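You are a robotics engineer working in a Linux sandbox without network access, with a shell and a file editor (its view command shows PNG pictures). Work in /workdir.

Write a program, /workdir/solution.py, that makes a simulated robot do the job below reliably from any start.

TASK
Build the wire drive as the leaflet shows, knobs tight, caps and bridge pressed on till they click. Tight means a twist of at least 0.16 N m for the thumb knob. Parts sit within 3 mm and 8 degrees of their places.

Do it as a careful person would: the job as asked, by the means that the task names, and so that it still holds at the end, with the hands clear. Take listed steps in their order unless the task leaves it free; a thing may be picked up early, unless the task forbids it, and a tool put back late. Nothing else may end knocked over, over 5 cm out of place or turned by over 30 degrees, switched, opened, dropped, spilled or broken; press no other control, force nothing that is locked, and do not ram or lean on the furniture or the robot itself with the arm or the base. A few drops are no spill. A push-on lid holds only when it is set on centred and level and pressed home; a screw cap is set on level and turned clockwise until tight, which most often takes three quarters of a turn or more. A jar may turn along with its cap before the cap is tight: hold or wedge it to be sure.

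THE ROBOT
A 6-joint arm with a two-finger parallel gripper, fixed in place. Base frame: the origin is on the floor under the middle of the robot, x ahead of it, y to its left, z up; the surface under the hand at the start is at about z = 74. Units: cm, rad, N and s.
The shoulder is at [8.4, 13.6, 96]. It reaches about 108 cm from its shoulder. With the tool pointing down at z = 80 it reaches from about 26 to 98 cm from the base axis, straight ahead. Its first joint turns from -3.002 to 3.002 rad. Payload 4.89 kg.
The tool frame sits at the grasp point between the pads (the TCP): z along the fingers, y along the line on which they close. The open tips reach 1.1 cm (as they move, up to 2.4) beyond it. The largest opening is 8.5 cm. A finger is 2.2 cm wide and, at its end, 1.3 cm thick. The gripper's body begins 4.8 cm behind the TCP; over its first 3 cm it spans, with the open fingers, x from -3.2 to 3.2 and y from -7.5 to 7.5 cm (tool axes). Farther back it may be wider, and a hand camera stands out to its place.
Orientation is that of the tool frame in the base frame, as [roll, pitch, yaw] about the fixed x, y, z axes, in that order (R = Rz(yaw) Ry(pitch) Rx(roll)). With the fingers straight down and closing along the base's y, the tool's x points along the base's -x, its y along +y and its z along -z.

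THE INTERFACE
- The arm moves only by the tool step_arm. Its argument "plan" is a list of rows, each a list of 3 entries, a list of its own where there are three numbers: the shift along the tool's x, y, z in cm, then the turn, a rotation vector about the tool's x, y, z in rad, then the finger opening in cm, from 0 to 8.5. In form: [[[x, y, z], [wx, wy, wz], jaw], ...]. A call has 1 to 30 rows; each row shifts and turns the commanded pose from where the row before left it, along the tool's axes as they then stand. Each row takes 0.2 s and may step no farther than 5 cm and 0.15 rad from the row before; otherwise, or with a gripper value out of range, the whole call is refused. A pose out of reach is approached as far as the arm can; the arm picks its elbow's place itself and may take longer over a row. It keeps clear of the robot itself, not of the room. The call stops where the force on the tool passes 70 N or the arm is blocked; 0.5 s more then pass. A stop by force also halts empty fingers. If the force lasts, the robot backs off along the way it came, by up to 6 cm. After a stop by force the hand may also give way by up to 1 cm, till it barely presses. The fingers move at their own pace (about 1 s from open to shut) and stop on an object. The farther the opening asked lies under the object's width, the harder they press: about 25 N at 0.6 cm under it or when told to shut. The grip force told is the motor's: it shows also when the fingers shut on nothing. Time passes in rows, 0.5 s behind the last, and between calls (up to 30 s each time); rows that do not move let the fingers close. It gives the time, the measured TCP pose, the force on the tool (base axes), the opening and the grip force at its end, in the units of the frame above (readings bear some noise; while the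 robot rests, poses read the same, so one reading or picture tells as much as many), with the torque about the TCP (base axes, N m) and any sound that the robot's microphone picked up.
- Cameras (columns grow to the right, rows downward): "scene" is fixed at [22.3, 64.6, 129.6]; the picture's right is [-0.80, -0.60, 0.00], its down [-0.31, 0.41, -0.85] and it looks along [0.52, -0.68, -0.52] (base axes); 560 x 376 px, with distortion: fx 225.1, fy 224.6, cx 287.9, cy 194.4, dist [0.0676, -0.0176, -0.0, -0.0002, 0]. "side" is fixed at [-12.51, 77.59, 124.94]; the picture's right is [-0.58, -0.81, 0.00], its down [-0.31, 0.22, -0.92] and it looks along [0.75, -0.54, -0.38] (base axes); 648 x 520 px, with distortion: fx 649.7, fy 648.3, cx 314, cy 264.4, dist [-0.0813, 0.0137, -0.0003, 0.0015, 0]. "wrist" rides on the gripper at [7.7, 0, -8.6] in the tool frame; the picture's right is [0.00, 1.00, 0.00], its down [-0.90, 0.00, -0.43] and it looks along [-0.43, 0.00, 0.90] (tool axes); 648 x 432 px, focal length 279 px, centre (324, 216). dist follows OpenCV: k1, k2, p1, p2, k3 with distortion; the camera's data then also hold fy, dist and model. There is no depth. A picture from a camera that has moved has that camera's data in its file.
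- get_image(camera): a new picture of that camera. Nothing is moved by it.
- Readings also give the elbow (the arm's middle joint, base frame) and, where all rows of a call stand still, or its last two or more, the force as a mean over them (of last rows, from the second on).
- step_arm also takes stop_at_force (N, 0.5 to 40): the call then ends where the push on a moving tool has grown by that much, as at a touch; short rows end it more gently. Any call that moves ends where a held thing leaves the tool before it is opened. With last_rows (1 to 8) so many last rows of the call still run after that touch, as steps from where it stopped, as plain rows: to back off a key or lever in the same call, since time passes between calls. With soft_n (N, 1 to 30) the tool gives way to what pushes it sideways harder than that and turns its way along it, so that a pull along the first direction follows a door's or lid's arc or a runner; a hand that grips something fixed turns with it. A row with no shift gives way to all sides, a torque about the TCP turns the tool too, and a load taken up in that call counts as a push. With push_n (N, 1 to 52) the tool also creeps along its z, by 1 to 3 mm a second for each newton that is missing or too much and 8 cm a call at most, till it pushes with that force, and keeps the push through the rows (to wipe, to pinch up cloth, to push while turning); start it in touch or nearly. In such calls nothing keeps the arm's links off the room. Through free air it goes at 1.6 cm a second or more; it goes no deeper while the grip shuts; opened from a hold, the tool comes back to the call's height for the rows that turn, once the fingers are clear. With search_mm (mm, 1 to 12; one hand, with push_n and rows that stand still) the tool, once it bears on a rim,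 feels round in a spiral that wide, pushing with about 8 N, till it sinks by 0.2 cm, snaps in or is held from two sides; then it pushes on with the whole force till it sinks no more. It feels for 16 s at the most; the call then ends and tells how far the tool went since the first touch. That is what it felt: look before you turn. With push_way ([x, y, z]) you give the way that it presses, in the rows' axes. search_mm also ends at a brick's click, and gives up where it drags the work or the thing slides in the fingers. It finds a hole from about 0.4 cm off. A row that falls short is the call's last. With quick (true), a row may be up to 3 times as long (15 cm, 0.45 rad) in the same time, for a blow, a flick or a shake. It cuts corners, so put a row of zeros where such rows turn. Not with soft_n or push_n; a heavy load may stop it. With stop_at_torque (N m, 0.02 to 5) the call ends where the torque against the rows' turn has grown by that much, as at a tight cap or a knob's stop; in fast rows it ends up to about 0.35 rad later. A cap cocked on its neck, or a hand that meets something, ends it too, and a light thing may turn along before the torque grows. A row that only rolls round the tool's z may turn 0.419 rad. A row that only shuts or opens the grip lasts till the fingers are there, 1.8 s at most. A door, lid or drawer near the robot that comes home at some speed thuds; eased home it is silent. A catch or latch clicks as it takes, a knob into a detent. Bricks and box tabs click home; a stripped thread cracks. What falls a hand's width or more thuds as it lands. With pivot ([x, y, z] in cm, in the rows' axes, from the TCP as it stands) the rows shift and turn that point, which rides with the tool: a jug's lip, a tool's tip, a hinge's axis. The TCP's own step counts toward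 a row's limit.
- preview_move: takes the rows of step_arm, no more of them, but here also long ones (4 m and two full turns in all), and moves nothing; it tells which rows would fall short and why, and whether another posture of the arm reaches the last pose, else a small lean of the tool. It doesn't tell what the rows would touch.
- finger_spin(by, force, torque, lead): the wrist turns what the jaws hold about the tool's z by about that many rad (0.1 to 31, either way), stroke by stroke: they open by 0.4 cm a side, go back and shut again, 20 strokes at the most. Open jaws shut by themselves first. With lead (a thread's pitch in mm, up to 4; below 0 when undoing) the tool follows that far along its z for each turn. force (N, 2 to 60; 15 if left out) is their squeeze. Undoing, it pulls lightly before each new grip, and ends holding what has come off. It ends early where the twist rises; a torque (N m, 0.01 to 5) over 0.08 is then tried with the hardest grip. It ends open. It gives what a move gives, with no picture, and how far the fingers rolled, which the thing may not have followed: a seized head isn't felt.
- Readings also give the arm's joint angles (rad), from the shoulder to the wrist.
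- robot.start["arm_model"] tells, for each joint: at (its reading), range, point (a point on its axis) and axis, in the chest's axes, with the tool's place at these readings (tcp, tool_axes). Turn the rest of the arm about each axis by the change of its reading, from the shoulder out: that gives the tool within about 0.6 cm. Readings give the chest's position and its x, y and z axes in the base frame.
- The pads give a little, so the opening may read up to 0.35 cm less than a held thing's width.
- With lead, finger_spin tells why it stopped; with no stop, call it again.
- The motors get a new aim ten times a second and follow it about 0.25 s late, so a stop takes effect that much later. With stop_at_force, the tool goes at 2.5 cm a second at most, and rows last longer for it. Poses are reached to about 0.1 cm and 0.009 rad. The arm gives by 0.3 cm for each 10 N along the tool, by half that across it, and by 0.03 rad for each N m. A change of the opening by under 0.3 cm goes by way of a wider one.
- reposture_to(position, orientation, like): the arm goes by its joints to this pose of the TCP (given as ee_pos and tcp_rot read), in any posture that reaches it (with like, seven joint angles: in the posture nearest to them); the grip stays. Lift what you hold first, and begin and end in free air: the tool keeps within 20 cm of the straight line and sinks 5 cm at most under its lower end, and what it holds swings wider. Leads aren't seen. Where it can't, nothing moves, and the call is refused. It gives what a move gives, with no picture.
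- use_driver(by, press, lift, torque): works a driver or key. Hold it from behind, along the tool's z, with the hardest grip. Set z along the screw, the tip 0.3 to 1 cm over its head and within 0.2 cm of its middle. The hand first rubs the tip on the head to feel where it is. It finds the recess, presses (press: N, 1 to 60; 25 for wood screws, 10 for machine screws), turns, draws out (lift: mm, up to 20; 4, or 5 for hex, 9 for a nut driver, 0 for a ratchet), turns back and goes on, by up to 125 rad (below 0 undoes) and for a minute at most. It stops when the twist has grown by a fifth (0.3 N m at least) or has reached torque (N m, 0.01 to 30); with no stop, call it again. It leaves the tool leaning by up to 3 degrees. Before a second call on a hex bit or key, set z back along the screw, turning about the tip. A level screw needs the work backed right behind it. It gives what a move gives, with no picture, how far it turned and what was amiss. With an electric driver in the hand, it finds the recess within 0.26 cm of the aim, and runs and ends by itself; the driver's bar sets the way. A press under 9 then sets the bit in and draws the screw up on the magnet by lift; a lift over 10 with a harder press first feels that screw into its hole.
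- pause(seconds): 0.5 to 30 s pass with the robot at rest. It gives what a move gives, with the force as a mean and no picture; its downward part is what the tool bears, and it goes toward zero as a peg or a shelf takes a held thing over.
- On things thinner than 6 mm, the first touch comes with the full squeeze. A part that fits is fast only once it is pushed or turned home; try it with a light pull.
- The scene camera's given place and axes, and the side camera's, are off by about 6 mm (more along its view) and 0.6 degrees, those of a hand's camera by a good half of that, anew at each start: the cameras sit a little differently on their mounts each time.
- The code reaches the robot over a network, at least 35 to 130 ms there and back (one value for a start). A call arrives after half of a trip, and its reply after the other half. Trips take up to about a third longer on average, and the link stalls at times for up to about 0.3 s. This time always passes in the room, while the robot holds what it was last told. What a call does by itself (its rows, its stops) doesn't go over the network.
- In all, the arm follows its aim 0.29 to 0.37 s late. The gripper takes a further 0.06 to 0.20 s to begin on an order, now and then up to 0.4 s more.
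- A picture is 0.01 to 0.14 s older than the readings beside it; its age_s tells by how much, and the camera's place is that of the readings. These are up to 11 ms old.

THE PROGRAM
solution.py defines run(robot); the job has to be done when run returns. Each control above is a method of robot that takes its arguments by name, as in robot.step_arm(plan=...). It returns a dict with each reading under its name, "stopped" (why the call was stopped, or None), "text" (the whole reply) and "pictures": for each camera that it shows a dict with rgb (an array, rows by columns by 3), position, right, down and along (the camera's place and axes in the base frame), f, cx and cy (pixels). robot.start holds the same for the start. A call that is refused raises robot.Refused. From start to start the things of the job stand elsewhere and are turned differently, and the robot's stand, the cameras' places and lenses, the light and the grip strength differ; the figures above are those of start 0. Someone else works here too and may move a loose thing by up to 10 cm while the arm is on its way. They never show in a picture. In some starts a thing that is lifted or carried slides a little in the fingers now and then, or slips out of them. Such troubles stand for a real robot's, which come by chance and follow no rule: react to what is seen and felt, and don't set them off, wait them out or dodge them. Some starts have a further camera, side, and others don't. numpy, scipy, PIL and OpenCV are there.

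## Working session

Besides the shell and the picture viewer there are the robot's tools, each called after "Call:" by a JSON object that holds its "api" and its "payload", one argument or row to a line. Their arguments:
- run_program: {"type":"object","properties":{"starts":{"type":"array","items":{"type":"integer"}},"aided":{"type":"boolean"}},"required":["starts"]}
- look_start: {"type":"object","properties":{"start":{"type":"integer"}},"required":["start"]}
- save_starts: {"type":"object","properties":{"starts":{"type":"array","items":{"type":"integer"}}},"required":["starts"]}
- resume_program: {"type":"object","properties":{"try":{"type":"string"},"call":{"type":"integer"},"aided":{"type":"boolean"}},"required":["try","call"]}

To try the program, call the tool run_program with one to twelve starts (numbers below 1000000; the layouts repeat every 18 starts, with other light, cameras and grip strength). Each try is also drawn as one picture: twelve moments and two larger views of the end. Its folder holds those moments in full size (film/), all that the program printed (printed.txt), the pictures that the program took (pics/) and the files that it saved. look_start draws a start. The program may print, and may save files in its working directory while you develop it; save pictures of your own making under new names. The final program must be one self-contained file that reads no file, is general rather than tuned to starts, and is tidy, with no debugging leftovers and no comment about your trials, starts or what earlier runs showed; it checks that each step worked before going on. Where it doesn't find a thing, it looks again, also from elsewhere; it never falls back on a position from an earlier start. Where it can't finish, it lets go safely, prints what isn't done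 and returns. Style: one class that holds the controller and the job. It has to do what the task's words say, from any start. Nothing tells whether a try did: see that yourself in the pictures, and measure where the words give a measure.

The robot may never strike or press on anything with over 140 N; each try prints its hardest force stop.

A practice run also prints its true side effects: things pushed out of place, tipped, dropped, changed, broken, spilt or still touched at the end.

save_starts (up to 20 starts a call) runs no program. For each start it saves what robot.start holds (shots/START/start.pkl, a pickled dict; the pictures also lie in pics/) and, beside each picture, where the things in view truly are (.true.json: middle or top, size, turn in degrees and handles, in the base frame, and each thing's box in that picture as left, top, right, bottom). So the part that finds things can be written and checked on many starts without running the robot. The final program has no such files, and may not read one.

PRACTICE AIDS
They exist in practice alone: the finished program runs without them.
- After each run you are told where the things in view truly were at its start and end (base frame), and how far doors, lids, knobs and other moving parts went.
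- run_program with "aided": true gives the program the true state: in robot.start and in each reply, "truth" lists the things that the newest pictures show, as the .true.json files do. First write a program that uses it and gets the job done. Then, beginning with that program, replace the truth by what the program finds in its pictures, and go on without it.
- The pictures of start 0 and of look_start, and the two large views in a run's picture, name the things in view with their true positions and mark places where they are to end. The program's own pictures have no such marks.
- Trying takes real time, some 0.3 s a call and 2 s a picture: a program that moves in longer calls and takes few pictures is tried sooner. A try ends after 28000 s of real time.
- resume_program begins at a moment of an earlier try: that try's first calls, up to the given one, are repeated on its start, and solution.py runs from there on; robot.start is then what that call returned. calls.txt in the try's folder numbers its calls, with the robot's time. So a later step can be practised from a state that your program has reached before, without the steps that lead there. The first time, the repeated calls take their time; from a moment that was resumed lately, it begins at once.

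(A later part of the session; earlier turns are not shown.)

```bash
cd /workdir/dev; cat p3_motion.py p4_look.py
```

```text
CRUISE = 13.0
CLOSE = 28.0
STAND_OFF = 6.0
KNOB_TWIST = 0.22


class Trouble(Exception):
    """A step that did not work out."""


class Dropped(Trouble):
    """The held part left the fingers."""


class WireDriveBuilder:
    """The arm's controller and the job."""

    def __init__(self, robot):
        self.robot = robot
        self.clicked = False
        self.read(robot.start)
        self.aim = self.hand.copy()
        self.jaw = 8.5
        self.mount = np.eye(4)
        self.bench = 74.0
        self.measure_arm(robot.start)
        self.tone = None
        self.housing = None
        self.leaflet = None
        self.seats = seats()
        self.ground = None
        self.loose = []
        self.mounted = []
        self.held = None
        self.lost_at = None

    # ------------------------------------------------------------ the arm

    def measure_arm(self, start):
        """Takes the link lengths from the arm's model."""
        arm = start["arm_model"]
        points, across = np.array(arm["point"]), np.array(arm["axis"][1])
        along_tool = np.array(arm["axis"][6])
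        wrist = points[6] + along_tool * ((points[5] - points[6]) @ along_tool)

        def link(a, b):
            return np.linalg.norm(b - a - across * ((b - a) @ across))

        self.arm = Record(base=points[0] + start["chest position"], offset=(wrist - points[0]) @ across,
                          plane=(points[4] - points[0]) @ across, upper=link(points[1], points[3]),
                          fore=link(points[3], points[4]), wrist=link(points[4], wrist),
                          hand=np.linalg.norm(arm["tcp"] - wrist))

    def posture(self, hand):
        """The arm's first and last joint, its spare reach and the places of its wrist for a pose of the tool."""
        arm, along = self.arm, hand[:3, 2]
        wrist = hand[:3, 3] - arm.hand * along
        x, y, _ = wrist - arm.base
        swing = np.arctan2(y, x) - np.arcsin(min(1, arm.offset / np.hypot(x, y)))
        across = np.array([-np.sin(swing), np.cos(swing), 0])
        ahead = unit(np.cross(along, across))
        knee = wrist - arm.wrist * ahead
        stretch = np.linalg.norm(knee - arm.offset * across - arm.base)
        roll = np.arctan2(np.cross(-ahead, hand[:3, 0]) @ along, -ahead @ hand[:3, 0])
        return Record(swing=swing, roll=roll, spare=min(arm.upper + arm.fore - stretch, stretch - 14),
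                      joints=np.array([wrist - 9 * -along, wrist, knee, knee - (arm.offset - arm.plane) * across]))

    def reachable(self, hand, spare=1.0):
        posture = self.posture(hand)
        return posture.spare > spare and abs(posture.roll) < 2.85

    def read(self, reply):
        self.reply = reply
        self.hand = pose(reply["ee_pos"], Rotation.from_euler("xyz", reply["tcp_rot"]).as_rotvec())
        self.opening = reply["width"]
        self.clicked |= "snap" in reply["text"]
        return reply

    def send(self, rows, **options):
        """Runs rows and keeps track of the commanded pose, which the arm only approaches."""
        for first in range(0, len(rows), 30):
            self.read(self.robot.step_arm(plan=rows[first:first + 30], **options))
            if self.reply["stopped"]:
                break
        for shift, turn, _ in rows:
            self.aim = self.aim @ pose(shift, turn)
        astray = rotvec(self.hand @ inverse(self.aim))
        self.aim = pose(turn=astray * (0.3 if np.linalg.norm(astray) < 0.009 else 1)) @ self.aim
        self.aim[:3, 3] = self.hand[:3, 3]
        if self.held and (self.opening < self.held.width - 0.45 or "left the tool" in (self.reply["stopped"] or "")):
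            name, self.held, self.lost_at = self.held.kind.name, None, self.hand[:3, 3]
            raise Dropped(f"the {name} slipped out of the fingers")
        return self.reply

    def coordinates(self, hand):
        """Place, yaw and lean, with the yaw unwound to suit the last joint's range."""
        yaw, lean = yaw_and_lean(hand)
        posture = self.posture(hand)
        near = posture.swing - posture.roll
        return np.r_[hand[:3, 3], near + wrap(yaw - near), lean]

    def rows_through(self, goals, stride):
        rows, last, here = [], self.aim, self.coordinates(self.aim)
        for goal in goals:
            there = self.coordinates(goal)
            way = there - here
            count = int(max(np.linalg.norm(way[:3]) / stride, (abs(way[3]) + np.linalg.norm(way[4:])) / 0.14)) + 1
            for step in range(1, count + 1):
                point = here + way * step / count
                hand = hand_pose(point[:3], point[3], point[4:])
                change = inverse(last) @ hand
                rows.append([change[:3, 3].tolist(), rotvec(change).tolist(), self.jaw])
                last = hand
            here = there
        return rows

    def still(self, count):
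        return [[[0, 0, 0], [0, 0, 0], self.jaw]] * count

    def move(self, *goals, jaw=None, stride=4.8, rest=0, **options):
        if jaw is not None:
            self.jaw = float(np.clip(jaw, 0, 8.5))
        return self.send(self.rows_through(goals, stride) + self.still(rest), **options)

    def servo(self, goal, tolerance, tries=5):
        """Corrects the pose until it is within a tolerance sideways."""
        for _ in range(tries):
            off = inverse(goal) @ self.hand
            if np.hypot(*off[:2, 3]) < tolerance and abs(off[2, 3]) < 0.12 and np.linalg.norm(rotvec(off)) < 0.007:
                break
            self.move(goal, stop_at_force=12)

    def picture(self):
        return make_view(self.robot.get_image(camera="wrist")["pictures"]["wrist"], self.mount, self.opening)

    def viewpoint(self, target, distance, yaw, lean=(0, 0), row=150):
        """The pose of the tool that shows a target in the middle of that row of the picture."""
        hand = hand_pose((0, 0, 0), yaw, lean)
        return shifted(hand, np.array(target) - apply(hand @ CAMERA, distance * unit(np.array([0, (row - 216) / 279, 1]))))

    def survey_poses(self, turn):
        poses = []
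        for radius, lean, bearings in ((74, 0.2, (-0.42, -0.03, 0.36, 0.75)), (50, 0.0, (0.85, 0.2, -0.45))):
            for bearing in np.add(bearings, turn):
                out = np.array([np.cos(bearing), np.sin(bearing)])
                place = np.r_[self.arm.base[:2] + radius * out, self.bench + 33]
                poses.append(hand_pose(place, bearing, lean * out[::-1] * (1, -1)))
        return poses

    # ------------------------------------------------------------ keeping clear

    def fixtures(self):
        """The shapes and poses of the housing, the leaflet and the parts that are mounted."""
        things = [(HOUSING, self.housing), (HOUSING_FOOT, self.housing), (LEAFLET_STAND, self.leaflet)]
        return [thing for thing in things if thing[1] is not None] + [(seat.kind, seat.frame) for seat in self.mounted]

    def obstacles(self, without=None):
        things = self.fixtures() + [(part.kind, part.frame) for part in self.loose if part is not without]
        return np.vstack([apply(frame, shape.points) for shape, frame in things])

    def clearance(self, hand, opening, points):
        """The least gap between points and the gripper or the wrist."""
        local = apply(inverse(hand), points)
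        near = (np.abs(local[:, :2]) < 13).all(1) & (local[:, 2] < 5)
        high = points[points[:, 2] > self.bench + 10]
        wrist = np.linalg.norm(high[:, None] - self.posture(hand).joints, axis=2).min(initial=16) - 7
        return min(wrist, gap_to(hand_boxes(opening), local[near]))

    def over(self, hand):
        """A pose at travelling height, above another as nearly as the arm can."""
        hand = raised(hand, max(0, self.bench + CRUISE - hand[2, 3]))
        inward = unit((self.arm.base - hand[:3, 3]) * (1, 1, 0))
        return next((shifted(hand, inward * by) for by in np.arange(0, 15, 0.5)
                     if self.posture(shifted(hand, inward * by)).spare > 0.3), hand)

    def path_gap(self, way):
        """The least gap between the leaflet and the hand, with what it holds, along a way."""
        points, gaps = apply(self.leaflet, LEAFLET_STAND.points), []
        for start, end in zip(map(self.coordinates, way), map(self.coordinates, way[1:])):
            count = 2 + int(np.linalg.norm((end - start) * (1, 1, 1, 10, 20, 20)) / 3)
            for point in np.linspace(start, end, count):
                hand = hand_pose(point[:3], point[3], point[4:])
                gaps.append(self.clearance(hand, self.jaw, points))
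                if self.held:
                    corners = apply(self.held.frame, self.held.kind.corners)
                    gaps.append(gap_to([np.c_[corners.min(0), corners.max(0)]], apply(inverse(hand), points)))
        return min(gaps)

    def travel(self, goal, jaw=None):
        """Goes up, across and down to a pose, passing in front of the leaflet."""
        if jaw is not None:
            self.jaw = jaw
        start, end = self.over(self.aim), self.over(goal)
        way = [start, end]
        if self.leaflet is not None:
            enough = min(3, self.path_gap([start, start]) - 0.3, self.path_gap([end, end]) - 0.3)
            for lane in np.arange(max(start[0, 3], end[0, 3]), 45, -4):
                if self.path_gap(way) >= enough:
                    break
                way = [start, *(shifted(hand, (min(0, lane - hand[0, 3]), 0, 0)) for hand in (start, end)), end]
        return self.move(*way, goal, rest=1)

    # ------------------------------------------------------------ looking

    def survey(self):
        """Finds the housing and the leaflet, calibrates the camera on the housing and lists the parts."""
        views = []
        self.move(raised(self.aim, max(0, self.bench + 33 - self.aim[2, 3])), jaw=0)
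        for turn in (0.0, 0.2, -0.2):
            for hand in self.survey_poses(turn):
                self.move(hand, rest=1)
                views.append(self.picture())
            self.tone = bench_tone(views)
            for view in views:
                view.colours = colours(view, self.tone)
            self.housing, self.leaflet = find_housing(views, self.bench), find_leaflet(views, self.bench)
            if self.housing is not None and self.leaflet is not None:
                break
        if self.housing is None:
            raise Trouble("the housing was not found")
        views += self.measure_housing()
        views = [make_view(view.picture, self.mount, view.opening) for view in views]
        if self.leaflet is not None:
            self.leaflet = refine(views, LEAFLET, self.leaflet, (1, 1, 0, 0, 0, 0.1), widths=(3, 2, 1.2, 0.8))
        for seat in self.seats:
            seat.frame = self.housing @ seat.place
        self.study(views)
        self.ground = ConvexHull(self.obstacles()[:, :2]).equations

    def measure_housing(self):
        views, ahead = [], yaw_of(self.housing) + PI / 2
        for x, distance, yaw, lean in ((0, 32, 0, (0, 0)), (-6, 19, -1.4, (0, 0)), (0, 26, -2.4, (0, 0)),
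                                       (4, 22, -0.7, (0, -0.3)), (-5, 21, 0, (0.35, 0)), (5, 21, 0.4, (-0.35, 0)),
                                       (6, 19, 1.6, (0, 0)), (0, 24, 2.6, (0, 0))):
            hand = self.viewpoint(apply(self.housing, (x, 0, 0)), distance, ahead + yaw, lean)
            if self.reachable(hand) and self.clearance(hand, 0, self.obstacles()) > 2.5:
                self.travel(hand)
                views.append(self.picture())
        self.housing, self.mount = calibrate(views, self.housing, self.mount)
        if agreement(views, HOUSING, self.housing) < 0.35:
            raise Trouble("the housing could not be measured")
        self.bench = self.housing[2, 3] - HOUSING_HEIGHT
        return views

    def study(self, views, toppled=False):
        """Brings the list of loose parts up to date with new pictures."""
        fixtures = self.fixtures()
        for view in views:
            view.colours, view.open = colours(view, self.tone), view.free.copy()
        for shape, frame in fixtures:
            rule_out(views, shape, frame)
        doubtful = []
        for part in self.loose:
            near = showing(views, middle_of(part))
            match, sight = overlap(near, part.kind, part.frame)
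            closer = near and distance_to(near[0], middle_of(part)) < min(CLOSE, 0.75 * part.distance)
            if sight > 0.7 and (match < 0.65 or closer):
                doubtful.append((part, near))
            else:
                rule_out(views, part.kind, part.frame)
        kinds = [kind for kind in KINDS if any(seat.kind is kind for seat in self.open_seats())]
        found = find_parts(views, self.bench, kinds, fixtures, toppled)
        for part, near in doubtful:
            if any(np.linalg.norm(middle_of(new) - middle_of(part)) < 2.5 for new in found):
                self.forget(part)
            else:
                self.remeasure(part, near)
        self.loose += found

    def remeasure(self, part, views):
        """Fits a known part to the edges in new pictures, or forgets it if it is no longer there."""
        frame = settle(views, part.kind, part.frame, self.fixtures(), 0.5)
        distance = distance_to(views[0], middle_of(part))
        if agreement(views, part.kind, frame, self.fixtures()) < 0.55:
            self.forget(part)
        elif distance < max(CLOSE, part.distance):
            part.frame, part.distance = frame, distance

    def forget(self, part):
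        self.loose = [other for other in self.loose if other is not part]

    def open_seats(self):
        return [seat for seat in self.seats if seat not in self.mounted]

    def look_at(self, spot, distance, bearings):
        """Pictures of a spot from those bearings that the arm can take, counted from its own."""
        views, out = [], unit((spot - self.arm.base)[:2])
        points = self.obstacles()
        for bearing in np.arctan2(out[1], out[0]) + np.array(bearings):
            hands = (self.viewpoint(spot, distance + back, bearing, lean * out[::-1] * (1, -1))
                     for lean in (0, 0.25, 0.5, -0.3) for back in (0, 6))
            hand = next((hand for hand in hands if self.reachable(hand) and self.clearance(hand, 0, points) > 2), None)
            if hand is not None:
                self.travel(hand, jaw=0)
                views.append(self.picture())
        return views

    def search(self, kind):
        """Looks for a part near where one was lost, then all over the bench from ever new places."""
        if self.lost_at is not None:
            spot, self.lost_at = np.r_[self.lost_at[:2], self.bench], None
            for distance, bearings in ((24, (-0.9, 0.9)), (38, (-1.6, 0, 1.6))):
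                self.study(self.look_at(spot, distance, bearings), toppled=True)
                if any(part.kind is kind for part in self.loose):
                    return
        for turn in (0.1, -0.15):
            self.travel(self.survey_poses(turn)[-1], jaw=0)
            views = []
            for hand in self.survey_poses(turn)[::-1]:
                self.move(hand, rest=1)
                views.append(self.picture())
            self.study(views, toppled=True)
            if any(part.kind is kind for part in self.loose):
                return
        raise Trouble(f"no {kind.name} was found")
```

```bash
cd /workdir/dev; cat p5_pick.py p6_mount.py tail_log.py
```

```text
    # ------------------------------------------------------------ picking up

    def room_for(self, hand, width, points):
        """The widest opening with which the hand can come to a pose, and a mark for how much room it has."""
        if not (self.reachable(hand) and self.reachable(backed(hand, STAND_OFF), 0.5)):
            return None
        for margin in (1.4, 1.0, 0.7):
            gap = self.clearance(hand, width + margin, points)
            if gap > 0.3:
                return Record(opening=width + margin, mark=margin + min(gap, 1.0))
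        return None

    def plan_mounting_grip(self, part, seat):
        """The best way to take an upright part so that it can go straight to its seat, or None."""
        if part.frame[2, 2] < 0.99:
            return None
        points, plans = self.obstacles(part), []
        for grip in seat.grips:
            if not self.reachable(seat.frame @ grip):
                continue
            for turn in np.arange(part.kind.symmetry) * 2 * PI / part.kind.symmetry:
                frame = part.frame @ pose(turn=turn)
                plan = self.room_for(frame @ grip, seat.width, points)
                if plan:
                    rolls = [self.posture(hand).roll for hand in (self.aim, frame @ grip, seat.frame @ grip)]
                    plan.mark -= 0.1 * abs(rolls[1] - rolls[0]) + 0.05 * abs(rolls[2] - rolls[1])
                    plan.mark -= max(0, np.abs(rolls[1:]).max() - 2.3)
                    plan.turn, plan.grip, plan.width = pose(turn=turn), grip, seat.width
                    plan.flat = part.kind in FLAT_SIDED
                    plans.append(plan)
        return max(plans, key=lambda plan: plan.mark, default=None)

    def other_grips(self, part):
        """All poses of the hand, upright or leaning, in which it can close on a part as it lies."""
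        own = apply(part.frame, part.kind.points)
        for pinch in part.kind.pinches:
            across, point = part.frame[:3, :3] @ pinch.axis, apply(part.frame, pinch.point)
            if abs(across[2]) > 0.12:
                continue
            across, reach = unit(across * (1, 1, 0)), finger_reach(pinch.width)
            for lean in (0, 0.2, -0.2, 0.35, -0.35, 0.5, -0.5, 0.65, -0.65, 0.8, -0.8):
                for depth in (0.7, 0.4, 0.15):
                    hand = hand_pose(point, np.arctan2(-across[0], across[1]), lean * across[:2])
                    hand = backed(hand, reach - depth)
                    hand = raised(hand, max(0, self.bench + 0.3 - lowest(hand, pinch.width)))
                    inside = apply(inverse(hand), point)
                    if inside[2] < reach - 0.05 and abs(inside[0]) < 0.9 and gap_to(
                            finger_boxes(pinch.width + 0.3), apply(inverse(hand), own)) > 0.08:
                        yield Record(hand=hand, pinch=pinch, lean=lean, depth=reach - inside[2])
                        break

    def plan_shifting_grip(self, part):
        """The best way to take a part that is too far, too hemmed in or toppled, to set it down better."""
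        points, plans = self.obstacles(part), []
        for grip in self.other_grips(part):
            plan = self.room_for(grip.hand, grip.pinch.width, points)
            if plan:
                plan.turn, plan.grip = np.eye(4), inverse(part.frame) @ grip.hand
                plan.width, plan.flat, plan.rest = grip.pinch.width, grip.pinch.flat, part.kind.rests[0]
                lever = np.linalg.norm(np.cross(middle_of(part) - grip.hand[:3, 3], grip.hand[:3, 1])[2])
                plan.mark += grip.depth - 1.5 * abs(grip.lean) - 0.05 * lever
                plan.mark -= 0.1 * abs(self.posture(grip.hand).roll)
                plans.append(plan)
        return max(plans, key=lambda plan: plan.mark, default=None)

    def choose(self, seat):
        """A loose part for a seat and a plan for taking it."""
        parts = [part for part in self.loose if part.kind is seat.kind]
        if not parts:
            self.search(seat.kind)
            return self.choose(seat)
        parts.sort(key=lambda part: np.linalg.norm(middle_of(part) - self.aim[:3, 3]))
        for part in parts:
            plan = self.plan_mounting_grip(part, seat)
            if plan:
                plan.rest = None
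                return part, plan
        for part in parts:
            plan = self.plan_shifting_grip(part)
            if plan:
                return part, plan
        raise Trouble(f"the {seat.kind.name} lies where the fingers cannot take it")

    def fetch(self, seat):
        """Looks closely at a part for a seat and takes it, first shifting it to a better place if need be."""
        view = None
        for _ in range(12):
            part, plan = self.choose(seat)
            hand = part.frame @ plan.turn @ plan.grip
            off = inverse(backed(hand, STAND_OFF)) @ self.hand
            if view is None or np.linalg.norm(off[:3, 3]) > 1.2 or np.linalg.norm(rotvec(off)) > 0.3:
                self.travel(backed(hand, STAND_OFF), jaw=plan.opening)
                view = self.picture()
                self.look_over(part, view)
                continue
            self.grasp(part, plan)
            if plan.rest is None:
                return
            self.set_down(plan.rest)
            view = None
        raise Trouble(f"no good hold was found on the {seat.kind.name}")

    def look_over(self, part, view):
        """Measures a part from close by and notes what has changed round it."""
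        self.lost_at = middle_of(part)
        if part.distance < CLOSE:
            self.remeasure(part, [view])
        self.study([view], toppled=part.frame[2, 2] < 0.99)

    def grasp(self, part, plan):
        frame = part.frame @ plan.turn
        hand = frame @ plan.grip
        self.move(backed(hand, STAND_OFF - 1), jaw=plan.opening)
        self.move(hand, stride=0.5, stop_at_force=6)
        if (inverse(hand) @ self.hand)[2, 3] < -0.35:
            raise Trouble(f"the fingers met something on the way to the {part.kind.name}")
        self.servo(hand, 0.12, 2)
        self.move(jaw=plan.width - 1.0, rest=1)
        if abs(self.opening - plan.width) > 0.3 or self.reply["grip_force"] < 10:
            self.move(jaw=plan.opening, rest=1)
            raise Trouble(f"the fingers did not close on the {part.kind.name}")
        off = inverse(self.hand) @ hand
        within = pose((off[0, 3], 0, off[2, 3]), rotvec(off) * (0, 1, 0) if plan.flat else rotvec(off))
        self.forget(part)
        self.held = Record(kind=part.kind, frame=within @ inverse(plan.grip), width=self.opening, flat=plan.flat)
        view = self.picture()
        self.held.shape = traced(view, part.kind, view.hand @ self.held.frame)
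        self.move(raised(self.aim, 1.5), stride=1)

    def release(self, margin=0.6):
        """Opens a little and draws back along the fingers."""
        width, self.held = self.opening, None
        self.move(jaw=width + margin, rest=1)
        self.move(backed(self.aim, 3), stride=1)

    def free_place(self, rest):
        """A pose on the bench, well within reach and clear of everything, for the held part."""
        kind, points, here = self.held.kind, self.obstacles(), self.hand[:3, 3]
        spots = block(np.arange(36, 100, 2.0), np.arange(-50, 80, 2.0), (self.bench,))
        spots = spots[(spots[:, :2] @ self.ground[:, :2].T + self.ground[:, 2]).max(1) < -2]
        reach = np.linalg.norm((spots - self.arm.base)[:, :2], axis=1)
        spots = spots[(reach > 45) & (reach < 88 - kind.radius)]
        room = KDTree(points[:, :2]).query(spots[:, :2])[0]
        cost = np.linalg.norm(spots - here, axis=1) - 12 * np.minimum(room, max(kind.radius + 2, 6.5))
        now = yaw_of(self.hand @ self.held.frame @ inverse(rest))
        for spot in spots[np.argsort(cost)][:150]:
            for turn in (0, 0.8, -0.8, 1.6, -1.6, 2.4, -2.4, PI):
                frame = pose(spot, now + turn) @ rest
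                hand = frame @ inverse(self.held.frame)
                if self.reachable(hand, 3) and self.reachable(backed(hand, STAND_OFF), 3) \
                        and self.clearance(hand, self.opening + 1, points) > 1:
                    return frame
        raise Trouble(f"there is no free place for the {kind.name}")

    def set_down(self, rest):
        """Puts the held part on the bench, to be taken anew."""
        kind, frame = self.held.kind, self.free_place(rest)
        hand = frame @ inverse(self.held.frame)
        spare = max(0, self.bench + 0.15 - lowest(hand, self.opening + 1))
        self.travel(raised(hand, spare + 2.5))
        self.move(raised(hand, spare - 0.1), stride=0.3, stop_at_force=3)
        self.loose.append(Record(kind=kind, frame=frame, distance=np.inf))
        self.release(1.0)

    # ------------------------------------------------------------ mounting

    def check_hold(self):
        """Measures how far the part has slid down in the fingers; False if it no longer sits as it was taken."""
        held, view = self.held, self.picture()
        about, supposed = backed(view.hand, 0.6 - finger_reach(self.opening)), view.hand @ held.frame
        yaw = 0 if held.flat or held.kind.symmetry == ROUND else 0.02
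        tilt = 0.06 if held.kind.radius > 3 else 0
        slid = sweep([view], held.shape, raised(supposed, -0.4), (0, 0, 0.6, 0, tilt, 0), about=about, count=17)
        fits = [refine([view], held.shape, supposed, (0.005, 0.01, 0.01, 0, 0, yaw), about=about),
                refine([view], held.shape, slid, (0.005, 0.01, 0.3, 0, tilt / 6, yaw), about=about)]
        marks = [agreement([view], held.shape, fit) for fit in fits]
        held.frame = inverse(view.hand) @ fits[int(marks[1] > marks[0] + 0.17)]
        return max(marks) > 0.45

    def height(self, seat):
        """How high the held part stands over its seat."""
        return (inverse(seat.frame) @ self.hand @ self.held.frame)[2, 3]

    def is_down(self, seat):
        return self.clicked or self.height(seat) < seat.depth + 0.17

    def descend(self, seat, force):
        stop = seat.depth if seat.kind is PRESSURE_ROLL else seat.depth - 0.4
        self.move(raised(self.aim, stop - self.height(seat)), stride=0.25, stop_at_force=force)

    def twist(self, seat, angle):
        """Turns the held part slowly about its own z while pressing it down lightly."""
        count = round(abs(angle) * seat.kind.radius / 0.035)
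        axis = self.held.frame[:3, 2]
        self.read(self.robot.step_arm(plan=[[[0, 0, 0], (axis * angle / count).tolist(), self.jaw]] * count,
                                      push_n=4, pivot=self.held.frame[:3, 3].tolist()))
        self.aim = self.hand.copy()

    def lower(self, seat):
        """Lowers the held part onto its seat, feeling for the way where it meets a rim; True once it is down."""
        self.servo(raised(seat.frame @ inverse(self.held.frame), seat.entry + 0.25), 0.05)
        self.descend(seat, 8)
        if not self.is_down(seat) and self.height(seat) > seat.entry - 0.25:
            self.send(self.still(3), push_n=8, search_mm=3)
        if seat.kind.symmetry < ROUND and seat.kind not in SNAPPING and self.height(seat) < seat.entry + 0.2:
            for angle in np.array((0.25, -0.5)) / seat.kind.radius * (1 if seat.place[0, 3] > 0 else -1):
                if not self.is_down(seat):
                    self.twist(seat, angle)
        if not self.is_down(seat):
            self.descend(seat, 12)
        return self.is_down(seat) or seat.kind in SNAPPING and self.height(seat) < seat.entry - 0.25

    def insert(self, seat):
        self.clicked = False
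        self.travel(raised(seat.frame @ inverse(self.held.frame), seat.entry + 1.5))
        for _ in range(3):
            if not self.check_hold():
                break
            if self.lower(seat):
                return
            self.move(raised(self.aim, seat.entry + 1 - self.height(seat)), stride=0.6, rest=1)
        raise Trouble(f"the {seat.kind.name} did not go onto its seat")

    def press_home(self, seat):
        for force in (10, 14, 18):
            if self.clicked:
                return
            self.send(self.still(5), push_n=force)
        if not self.clicked:
            raise Trouble(f"the {seat.kind.name} did not click")

    def screw_tight(self, seat):
        place, self.held = apply(seat.frame, (0, 0, inverse(self.held.frame)[2, 3] + 0.4)), None
        for _ in range(5):
            stop = self.read(self.robot.finger_spin(by=20, force=15, torque=KNOB_TWIST, lead=1))["stopped"] or ""
            self.aim, self.jaw = self.hand.copy(), seat.width + 1.2
            if "twist" in stop:
                return
            if self.opening < seat.width - 0.6:
                self.lost_at = place
                raise Dropped("the thumb knob left its stud")
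            self.servo(hand_pose(place, yaw_and_lean(self.hand)[0]), 0.08)
        raise Trouble("the thumb knob did not come tight")

    def seating(self, seat, views):
        """Where a part is seen near its seat, how surely, and whether that is its place."""
        kind, others = seat.kind, [(other.kind, other.frame) for other in self.mounted if other is not seat]
        lean = 0.12 if kind.radius > 4.5 else 0
        frame = sweep(views, kind, raised(seat.frame, 0.3), (0, 0, 0.6, 0, lean, lean), others, seat.frame, 13)
        frame = refine(views, kind, frame, (0.03, 0.03, 0.3, 0.02, max(lean, 0.02), lean), others, seat.frame)
        off = np.linalg.norm(apply(frame, kind.middle) - apply(seat.frame, kind.middle))
        mark = agreement(views, kind, frame, others)
        return Record(frame=frame, mark=mark, off=off, good=mark > 0.6 and off < 0.22)

    def inspect(self, seat):
        """Looks at a part on its seat, and also from two sides if it is long or seems amiss."""
        views = [self.picture()]
        seen = self.seating(seat, views)
        if seen.good and seat.kind.radius < 4.5:
            return seen
        return self.seating(seat, views + self.look_at(apply(seen.frame, seat.kind.middle), 19, (-1.1, 1.1)))

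    def mount_part(self, seat):
        self.fetch(seat)
        self.insert(seat)
        if seat.kind is KNOB:
            self.screw_tight(seat)
            self.move(backed(self.aim, 3), stride=1)
        else:
            if seat.kind in SNAPPING:
                self.press_home(seat)
            self.release()
        self.move(backed(self.aim, 2.5), rest=1)
        self.inspect(seat)
        self.mounted.append(seat)

    def recover(self):
        if self.held:
            self.move(raised(self.aim, 4), stride=1)
            self.set_down(self.held.kind.rests[0])
        else:
            self.move(backed(self.aim, 4), stride=1)

    def build(self):
        self.survey()
        for seat in self.seats:
            for attempt in range(3):
                try:
                    if attempt:
                        self.recover()
                    self.mount_part(seat)
                    break
                except Trouble as trouble:
                    print(trouble)
            else:
                return
        self.move(self.over(self.aim))


# ======== development logging ========
import pickle, time, functools, traceback
np.set_printoptions(suppress=True, linewidth=250, precision=2)
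LOG=open('log.txt','w'); DEPTH=[0]; B=[None]
def log(*a): print(' '*DEPTH[0]+' '.join(str(x) for x in a),file=LOG,flush=True)
def short(x):
    if isinstance(x,Record):
        if hasattr(x,'entry'): return f'<{x.kind.name} {x.place[0,3]:.1f}>'
        if hasattr(x,'kind'): return f'<{x.kind.name} {apply(x.frame,x.kind.middle).round(1)} up{x.frame[2,2]:.1f} m{getattr(x,"mark",0):.2f}>'
        if hasattr(x,'name'): return x.name
        if hasattr(x,'picture'): return f'pic{x.picture.get("n")}'
        return '{'+' '.join(f'{k}={v:.2f}' for k,v in vars(x).items() if isinstance(v,float))+'}'
    if isinstance(x,(list,tuple)): return '['+' '.join(short(y) for y in x[:20])+']'
    if isinstance(x,np.ndarray): return str(x[:3,3].round(1) if x.ndim==2 else x.round(1))
    return f'{x:.2f}' if isinstance(x,float) else str(x)
class Link:
    def __init__(s,robot): s.r=robot; s.start=robot.start; s.n=0; s.truth=[]; s.Refused=robot.Refused
    def __getattr__(s,name):
        def call(**k):
            r=getattr(s.r,name)(**k); s.n+=1; b=B[0]
            if name=='get_image':
                s.truth=r.get('truth',[]); p=r['pictures'][k['camera']]; p['n']=s.n
                PICS[s.n]=dict(opening=b.opening,hand=b.hand,held=b.held and (b.held.kind.name,b.held.frame.copy()),truth=s.truth)
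            elif r.get('stopped') or 'heard' in r or 'out of reach' in r['text'] or set(k)-{'plan','stop_at_force'}:
                h=''
                if b.held and getattr(b,'cur',None):
                    hand=pose(r["ee_pos"],Rotation.from_euler("xyz",r["tcp_rot"]).as_rotvec()); h=(inverse(b.cur.frame)@hand@b.held.frame)[:3,3]
                st=(r.get('stopped') or '')
                st='touch' if 'changed by as much' in st else st[:110]
                log('.',s.n,name,{a:v for a,v in k.items() if a!='plan'},h,'F',r['ft_force'],'w',r['width'],st,[l[:150] for l in r['text'].split('\n') if l.split(':')[0] not in ('time','ee_pos','tcp_rot','ft_force','wrist_torque','width','grip_force','joint angles','elbow','chest position','chest axes','stops so far','stopped','mean force') and not l.startswith(('joints allow','stopped in'))] or '')
            return r
        return call
PICS={}
def truth_of(b,kind,near):
    T=[t for t in b.robot.truth if t['name']==kind.name]
    return min(T,key=lambda t:np.linalg.norm(np.array(t['centre'])-near)) if T else None
def truth_off(b,kind,frame,ref):
    c=apply(frame,(kind.corners.min(0)+kind.corners.max(0))/2); t=truth_of(b,kind,c)
    if not t: return ''
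    a=np.degrees(wrap(np.radians(t['yaw']+90*(kind is TENSIONER))-yaw_of(frame),2*PI/kind.symmetry))
    return f"TRUE{ref[:3,:3].T@(np.array(t['centre'])-c)} yaw{a if kind.symmetry<ROUND else 0:.0f} tilt{t['tilt']}"
_agreement=agreement; MARKS=[]
def agreement(*a,**k):
    MARKS.append(_agreement(*a,**k)); return MARKS[-1]
def wrapm(name):
    f=getattr(WireDriveBuilder,name)
    def g(b,*a,**k):
        if name=='mount_part': b.cur=a[0]; log('#',b.robot.n,short(a),'t',b.reply['time'],'cpu',round(time.process_time()))
        if name in('search','set_down','recover','right','retake'): log(name,short(a))
        before=list(b.loose); h0=b.held and b.held.frame.copy(); DEPTH[0]+=1
        try: r=f(b,*a,**k)
        except Trouble as e:
            if not hasattr(e,'told'): e.told=1; log('!!',b.robot.n,name,e,b.hand[:3,3],'t',b.reply['time'],b.reply['stopped'])
            raise
        finally: DEPTH[0]-=1
        if name=='study':
            new=[p for p in b.loose if p not in before]; gone=[p for p in before if p not in b.loose]
            same=[(p,q) for p in new for q in gone if p.kind is q.kind and np.linalg.norm(middle_of(p)-middle_of(q))<0.4]
            new=[p for p in new if all(p is not x for x,_ in same)]; gone=[p for p in gone if all(p is not x for _,x in same)]
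            if new or gone: log('study',short(a[0][:1]),'+',short(new) if len(new)<8 else f'{len(new)} minmark {min(p.mark for p in new):.2f}','-',short(gone))
        if name=='survey': log('housing',b.housing[:3,3],b.mount[:3,3]); pickle.dump(dict(housing=b.housing,leaflet=b.leaflet,mount=b.mount,tone=b.tone),open('cal.pkl','wb'))
        if name=='grasp': log('grasp t',b.reply['time'],short(a[0]),short(a[1]),'lean',np.linalg.norm(yaw_and_lean(b.hand)[1]).round(2),'w',b.opening,b.reply['grip_force'],truth_off(b,a[0].kind,a[0].frame,b.hand))
        if name=='check_hold': log('hold',b.robot.n,r,np.array(MARKS[-2:]),(b.held.frame-h0)[:3,3],rotvec(b.held.frame@inverse(h0)),truth_off(b,b.held.kind,b.hand@b.held.frame,b.hand))
        if name in('lower','twist'): log(name,r,(inverse(a[0].frame)@b.hand@b.held.frame)[:3,3])
        if name=='seating': log('seating',short(a),short(r),truth_off(b,a[0].kind,a[0].frame,b.housing))
        return r
    setattr(WireDriveBuilder,name,g)
for n in 'mount_part search set_down recover study survey grasp check_hold lower twist seating fetch insert press_home screw_tight right retake'.split():
    if hasattr(WireDriveBuilder,n): wrapm(n)
def run(robot):
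    b=WireDriveBuilder(Link(robot)); B[0]=b
    try: b.build()
    except Exception: log(traceback.format_exc()); raise
    finally:
        log('END',len(b.mounted),'t',b.reply['time'],'cpu',round(time.process_time())); pickle.dump(PICS,open('pics.pkl','wb'))
```

```bash
cd /workdir/dev; cat ev.sh ld.py mk.sh dbg.py u2.py u3.py; ls /workdir /workdir/tries 2>/dev/null | head -80
```

```text
#!/bin/bash
# ev.sh run : only the eventful lines
for d in /workdir/runs/$1*; do echo "== $d"; awk '
/^#/{h=$0;next}
/!!|search|study|twist [TN]|push_n|lower False|hold.*False|END|Traceback|Error|retake|mark=0.[0-5]|off=0.[2-9]|off=[1-9]|hold.*\] \[.* 0\.[2-9][0-9]*\] \[|force on the tool/{ if(h!=""){print h;h=""} print }' $d/log.txt | grep -v 'minmark' | sed -e 's/stopped in row [0-9]*: //; s/; the commanded pose.*//; s/step_arm //' | cut -c1-${2:-170}; done
from dbg import *
import core as G, os
def run(r):
    d=glob.glob(f'/workdir/runs/{r}*')[0]
    R=G.Record(d=d,cal=pickle.load(open(d+'/cal.pkl','rb')),pics=pickle.load(open(d+'/pics.pkl','rb')))
    R.files=dict(zip(sorted(R.pics),sorted(f for f in glob.glob(d+'/pics/*_wrist.png') if '/000_' not in f)))
    def view(n):
        v=G.make_view(loadpic(R.files[n]),R.cal['mount'],R.pics[n]['opening']); v.info=R.pics[n]; v.n=n; return v
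    R.view=view; return R
#!/bin/bash
# mk.sh tailfile : solution.py = core + dev tail
cd /workdir/dev; cat p[1-8]_*.py > core.py; cat core.py "$@" > ../solution.py
import sys,pickle,cv2,numpy as np
sys.path.insert(0,'/workdir/dev')
np.set_printoptions(suppress=True, linewidth=200, precision=3)
def gam(im,g=0.6): return (255*(np.clip(im,0,255)/255.)**g).astype(np.uint8)
def overlay(G,view,items,size=(480,360),pad=14,others=(),full=False):
    E=[G.edges_in(view,s,f,others,2) for s,f in items]; E=[e for e in E if e]
    P=np.vstack([G.project(view,G.apply(f,s.corners)) for s,f in items])
    lo=np.clip(P.min(0)-pad,0,[600,400]);hi=np.clip(P.max(0)+pad,40,[648,432])
    if full: lo=np.zeros(2);hi=np.array([648,432.])
    k=min(size[0]/(hi-lo)[0],size[1]/(hi-lo)[1]); c=(lo+hi)/2
    M=np.array([[-k,0,size[0]/2+k*c[0]],[0,-k,size[1]/2+k*c[1]]])
    im=cv2.warpAffine(gam(view.image)[:,:,::-1].copy(),M,size,flags=cv2.INTER_CUBIC)
    for e in E:
        for p,r in zip(e.pixels@M[:,:2].T+M[:,2],e.rim):
            cv2.circle(im,(int(p[0]*16),int(p[1]*16)),14,(0,255,0) if r else (255,255,0),-1,cv2.LINE_AA,4)
    return im
def label(im,t):
    cv2.putText(im,t,(3,14),0,0.45,(0,0,0),3); cv2.putText(im,t,(3,14),0,0.45,(255,255,255),1); return im
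def sheet(ims,n,name='/workdir/a.png'):
    ims=list(ims)
    while len(ims)%n: ims.append(np.zeros_like(ims[0]))
    cv2.imwrite(name,np.vstack([np.hstack(ims[i:i+n]) for i in range(0,len(ims),n)]))
def solidfit(G,groups,shape):
    """per solid: shifts of the six bounding faces"""
    for k,c in enumerate(list(shape.solids)+list(shape.holes)):
        lo,hi=c.min(0),c.max(0); A=[];b=[];w=[]
        for views,frame in groups:
            for e in G.gather(views,shape,frame,(),6):
                o,s=G.nearest_edges(e,2.0); m=shape.owner[e.ids]==k
                t=(shape.points[e.ids][m]-lo)/np.maximum(hi-lo,1e-6); sl=e.slope[m]@frame[:3,:3]
                A.append(np.c_[sl*(1-t),sl*t]);b.append(o[m]);w.append(s[m]**2)
        A=np.vstack(A);b=np.concatenate(b);w=np.concatenate(w);x=np.zeros(6)
        for wd in (2,1.2,0.8,0.6,0.5,0.5):
            ww=w/(1+((b-A@x)/wd)**2)**2; x=np.linalg.solve(A.T*ww@A+np.eye(6)*30,A.T*ww@b)
        print(k,len(b),'lo',lo.round(2),'hi',hi.round(2),'-> lo',(lo+x[:3]).round(2),'hi',(hi+x[3:]).round(2))
import json,glob
def loadpic(f):
    j=json.load(open(f[:-4]+'.json')); j['rgb']=cv2.imread(f)[:,:,::-1].copy(); return j
def paint(c):
    return (255*np.clip(c['red'][...,None]*[0,0,1]+c['blue'][...,None]*[1,.3,0]+c['green'][...,None]*[0,1,0]+c['yellow'][...,None]*[0,1,1]+c['grey'][...,None]*[.6,.6,.6]+c['pale'][...,None]*[.4,.4,.4],0,1)).astype(np.uint8)
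from ld import *
def strip(r,p,ns=None,span=11,cnt=10,S=150):
    R=run(r); ims=[]; p=np.array(p)
    for n in ns or R.pics:
        v=R.view(n); px=G.project(v,p)
        if not G.showing([v],p) or G.distance_to(v,p)>48: continue
        c=G.colours(v,R.cal['tone'])
        k=S/(span*279/G.distance_to(v,p)); M=np.array([[-k,0,S/2+k*px[0]],[0,-k,S/2+k*px[1]]])
        w=lambda im:cv2.warpAffine(np.ascontiguousarray(im),M,(S,S),flags=cv2.INTER_LINEAR)
        ims.append(np.vstack([label(w(gam(v.image,0.8)[:,:,::-1]),str(n)),w(paint(c))]))
        if len(ims)==cnt: break
    while len(ims)<cnt: ims.append(np.zeros_like(ims[0]))
    return np.hstack(ims)
if __name__=='__main__':
  cv2.imwrite('/workdir/a.png',np.vstack([strip('013_start24',(69.3,-27.5,75.3)),strip('013_start28',(62.3,-38.3,75.3)),strip('013_start26',(67.6,-28.1,74.6),[n for n in run('013_start26').pics if n>62]),strip('013_start27',(74.5,20.4,74.8),span=18)]))
from ld import *
R=run('011_start19')
V=[R.view(n) for n in R.pics if n<=31]
fx=[(G.HOUSING,R.cal['housing']),(G.HOUSING_FOOT,R.cal['housing']),(G.LEAFLET_STAND,R.cal['leaflet'])]
for v in V: v.colours,v.open=G.colours(v,R.cal['tone']),v.free.copy()
for s,f in fx: G.rule_out(V,s,f)
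b=R.cal['housing'][2,3]-3
oi=G.identify
def ident(views,patch,kinds,others,toppled):
    r=oi(views,patch,kinds,others,toppled)
    print(patch.colour,patch.spot.round(1),round(patch.area,1),patch.view.n,r and (r.kind.name,round(r.mark,2)))
    if np.linalg.norm(patch.spot[:2]-(72.9,-12.5))<3:
        vs=G.showing(views,patch.spot+(0,0,.8))
        for m,k,f in G.guesses(vs,G.MIDDLE,G.MIDDLE.rests[0],patch.spot):
            f=G.settle(vs,k,f,others); print('   ',[v.n for v in vs],m,f[:3,3],G.overlap(vs,k,f),G.agreement(vs,k,f,others))
    return r
G.identify=ident
P=G.find_parts(V,b,G.KINDS,fx)

/workdir:
a.png
b.png
dev
m0.png
m1.png
pics
runs
shots
solution.py
start0
```

```bash
cd /workdir/dev; python u2.py; ls /workdir/runs | tail -20; bash ev.sh 013_start29 200 | head -60; cat /workdir/runs/013_start29*/printed.txt | head -20
```

```text
010_start21
010_start22
010_start23
010_start24
010_start25
010_start26
011_start18
011_start19
012_start20
012_start21
012_start22
012_start23
013_start22
013_start23
013_start24
013_start25
013_start26
013_start27
013_start28
013_start29
== /workdir/runs/013_start29
# 50 [<middle guide 0.0>] t 111.1 cpu 39
   . 62 {'push_n': 8, 'search_mm': 3} [ 0.03 -0.11  0.01] F [0.1, 0.7, 0.6] w 1.17 it sank and bears again, or is held from two sides
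# 105 [<drive roll 4.5>] t 197.0 cpu 44
    . 128 {'push_n': 4, 'pivot': [0.036598283366954476, 0.004459393727742622, 2.5751556554473467]} [0.03 0.03 0.89] F [-4.7, -2.1, 3.1] w 4.0  
   twist None [0.03 0.03 0.89]
    . 129 {'push_n': 4, 'pivot': [0.036598283366954476, 0.004459393727742622, 2.5751556554473467]} [0.04 0.03 0.9 ] F [-4.8, -2.6, 3.5] w 4.0  
   twist None [0.04 0.03 0.9 ]
  lower False [-0.04  0.08  0.34]
  hold 132 False [0.29 0.3 ] [-0.  0.  0.] [ 0.  0. -0.] TRUE[-0.02  0.04 -0.74] yaw-1 tilt1
  !! 132 insert the drive roll did not go onto its seat [64.86 10.49 83.44] t 250.0 None
# 212 [<left red arm -1.3>] t 679.5 cpu 61
   !! 218 grasp the fingers did not close on the left red arm [45.29 25.39 77.75] t 691.1 None
# 219 [<left red arm -1.3>] t 692.6 cpu 62
  search [left red arm]
   study [pic223] + [<left red arm [46.2 14.5 74.7] up1.0 m1.85>] - []
# 353 [<tensioner -8.6>] t 902.6 cpu 85
   . 370 {'push_n': 8, 'search_mm': 3} [0.27 0.07 0.04] F [-0.5, 0.9, -0.2] w 1.69 it sank and bears again, or is held from two sides
# 378 [<tensioner 8.6>] t 943.3 cpu 87
  !! 448 fetch no good hold was found on the tensioner [40.63 23.85 79.49] t 1071.5 None
# 449 [<tensioner 8.6>] t 1073.2 cpu 116
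  !! 519 fetch no good hold was found on the tensioner [40.68 24.12 79.65] t 1198.6 None
# 520 [<tensioner 8.6>] t 1200.3 cpu 147
  !! 591 fetch no good hold was found on the tensioner [40.69 24.24 79.59] t 1326.0 None
END 15 t 1326.0 cpu 176
the drive roll did not go onto its seat
the fingers did not close on the left red arm
no good hold was found on the tensioner
no good hold was found on the tensioner
no good hold was found on the tensioner
```

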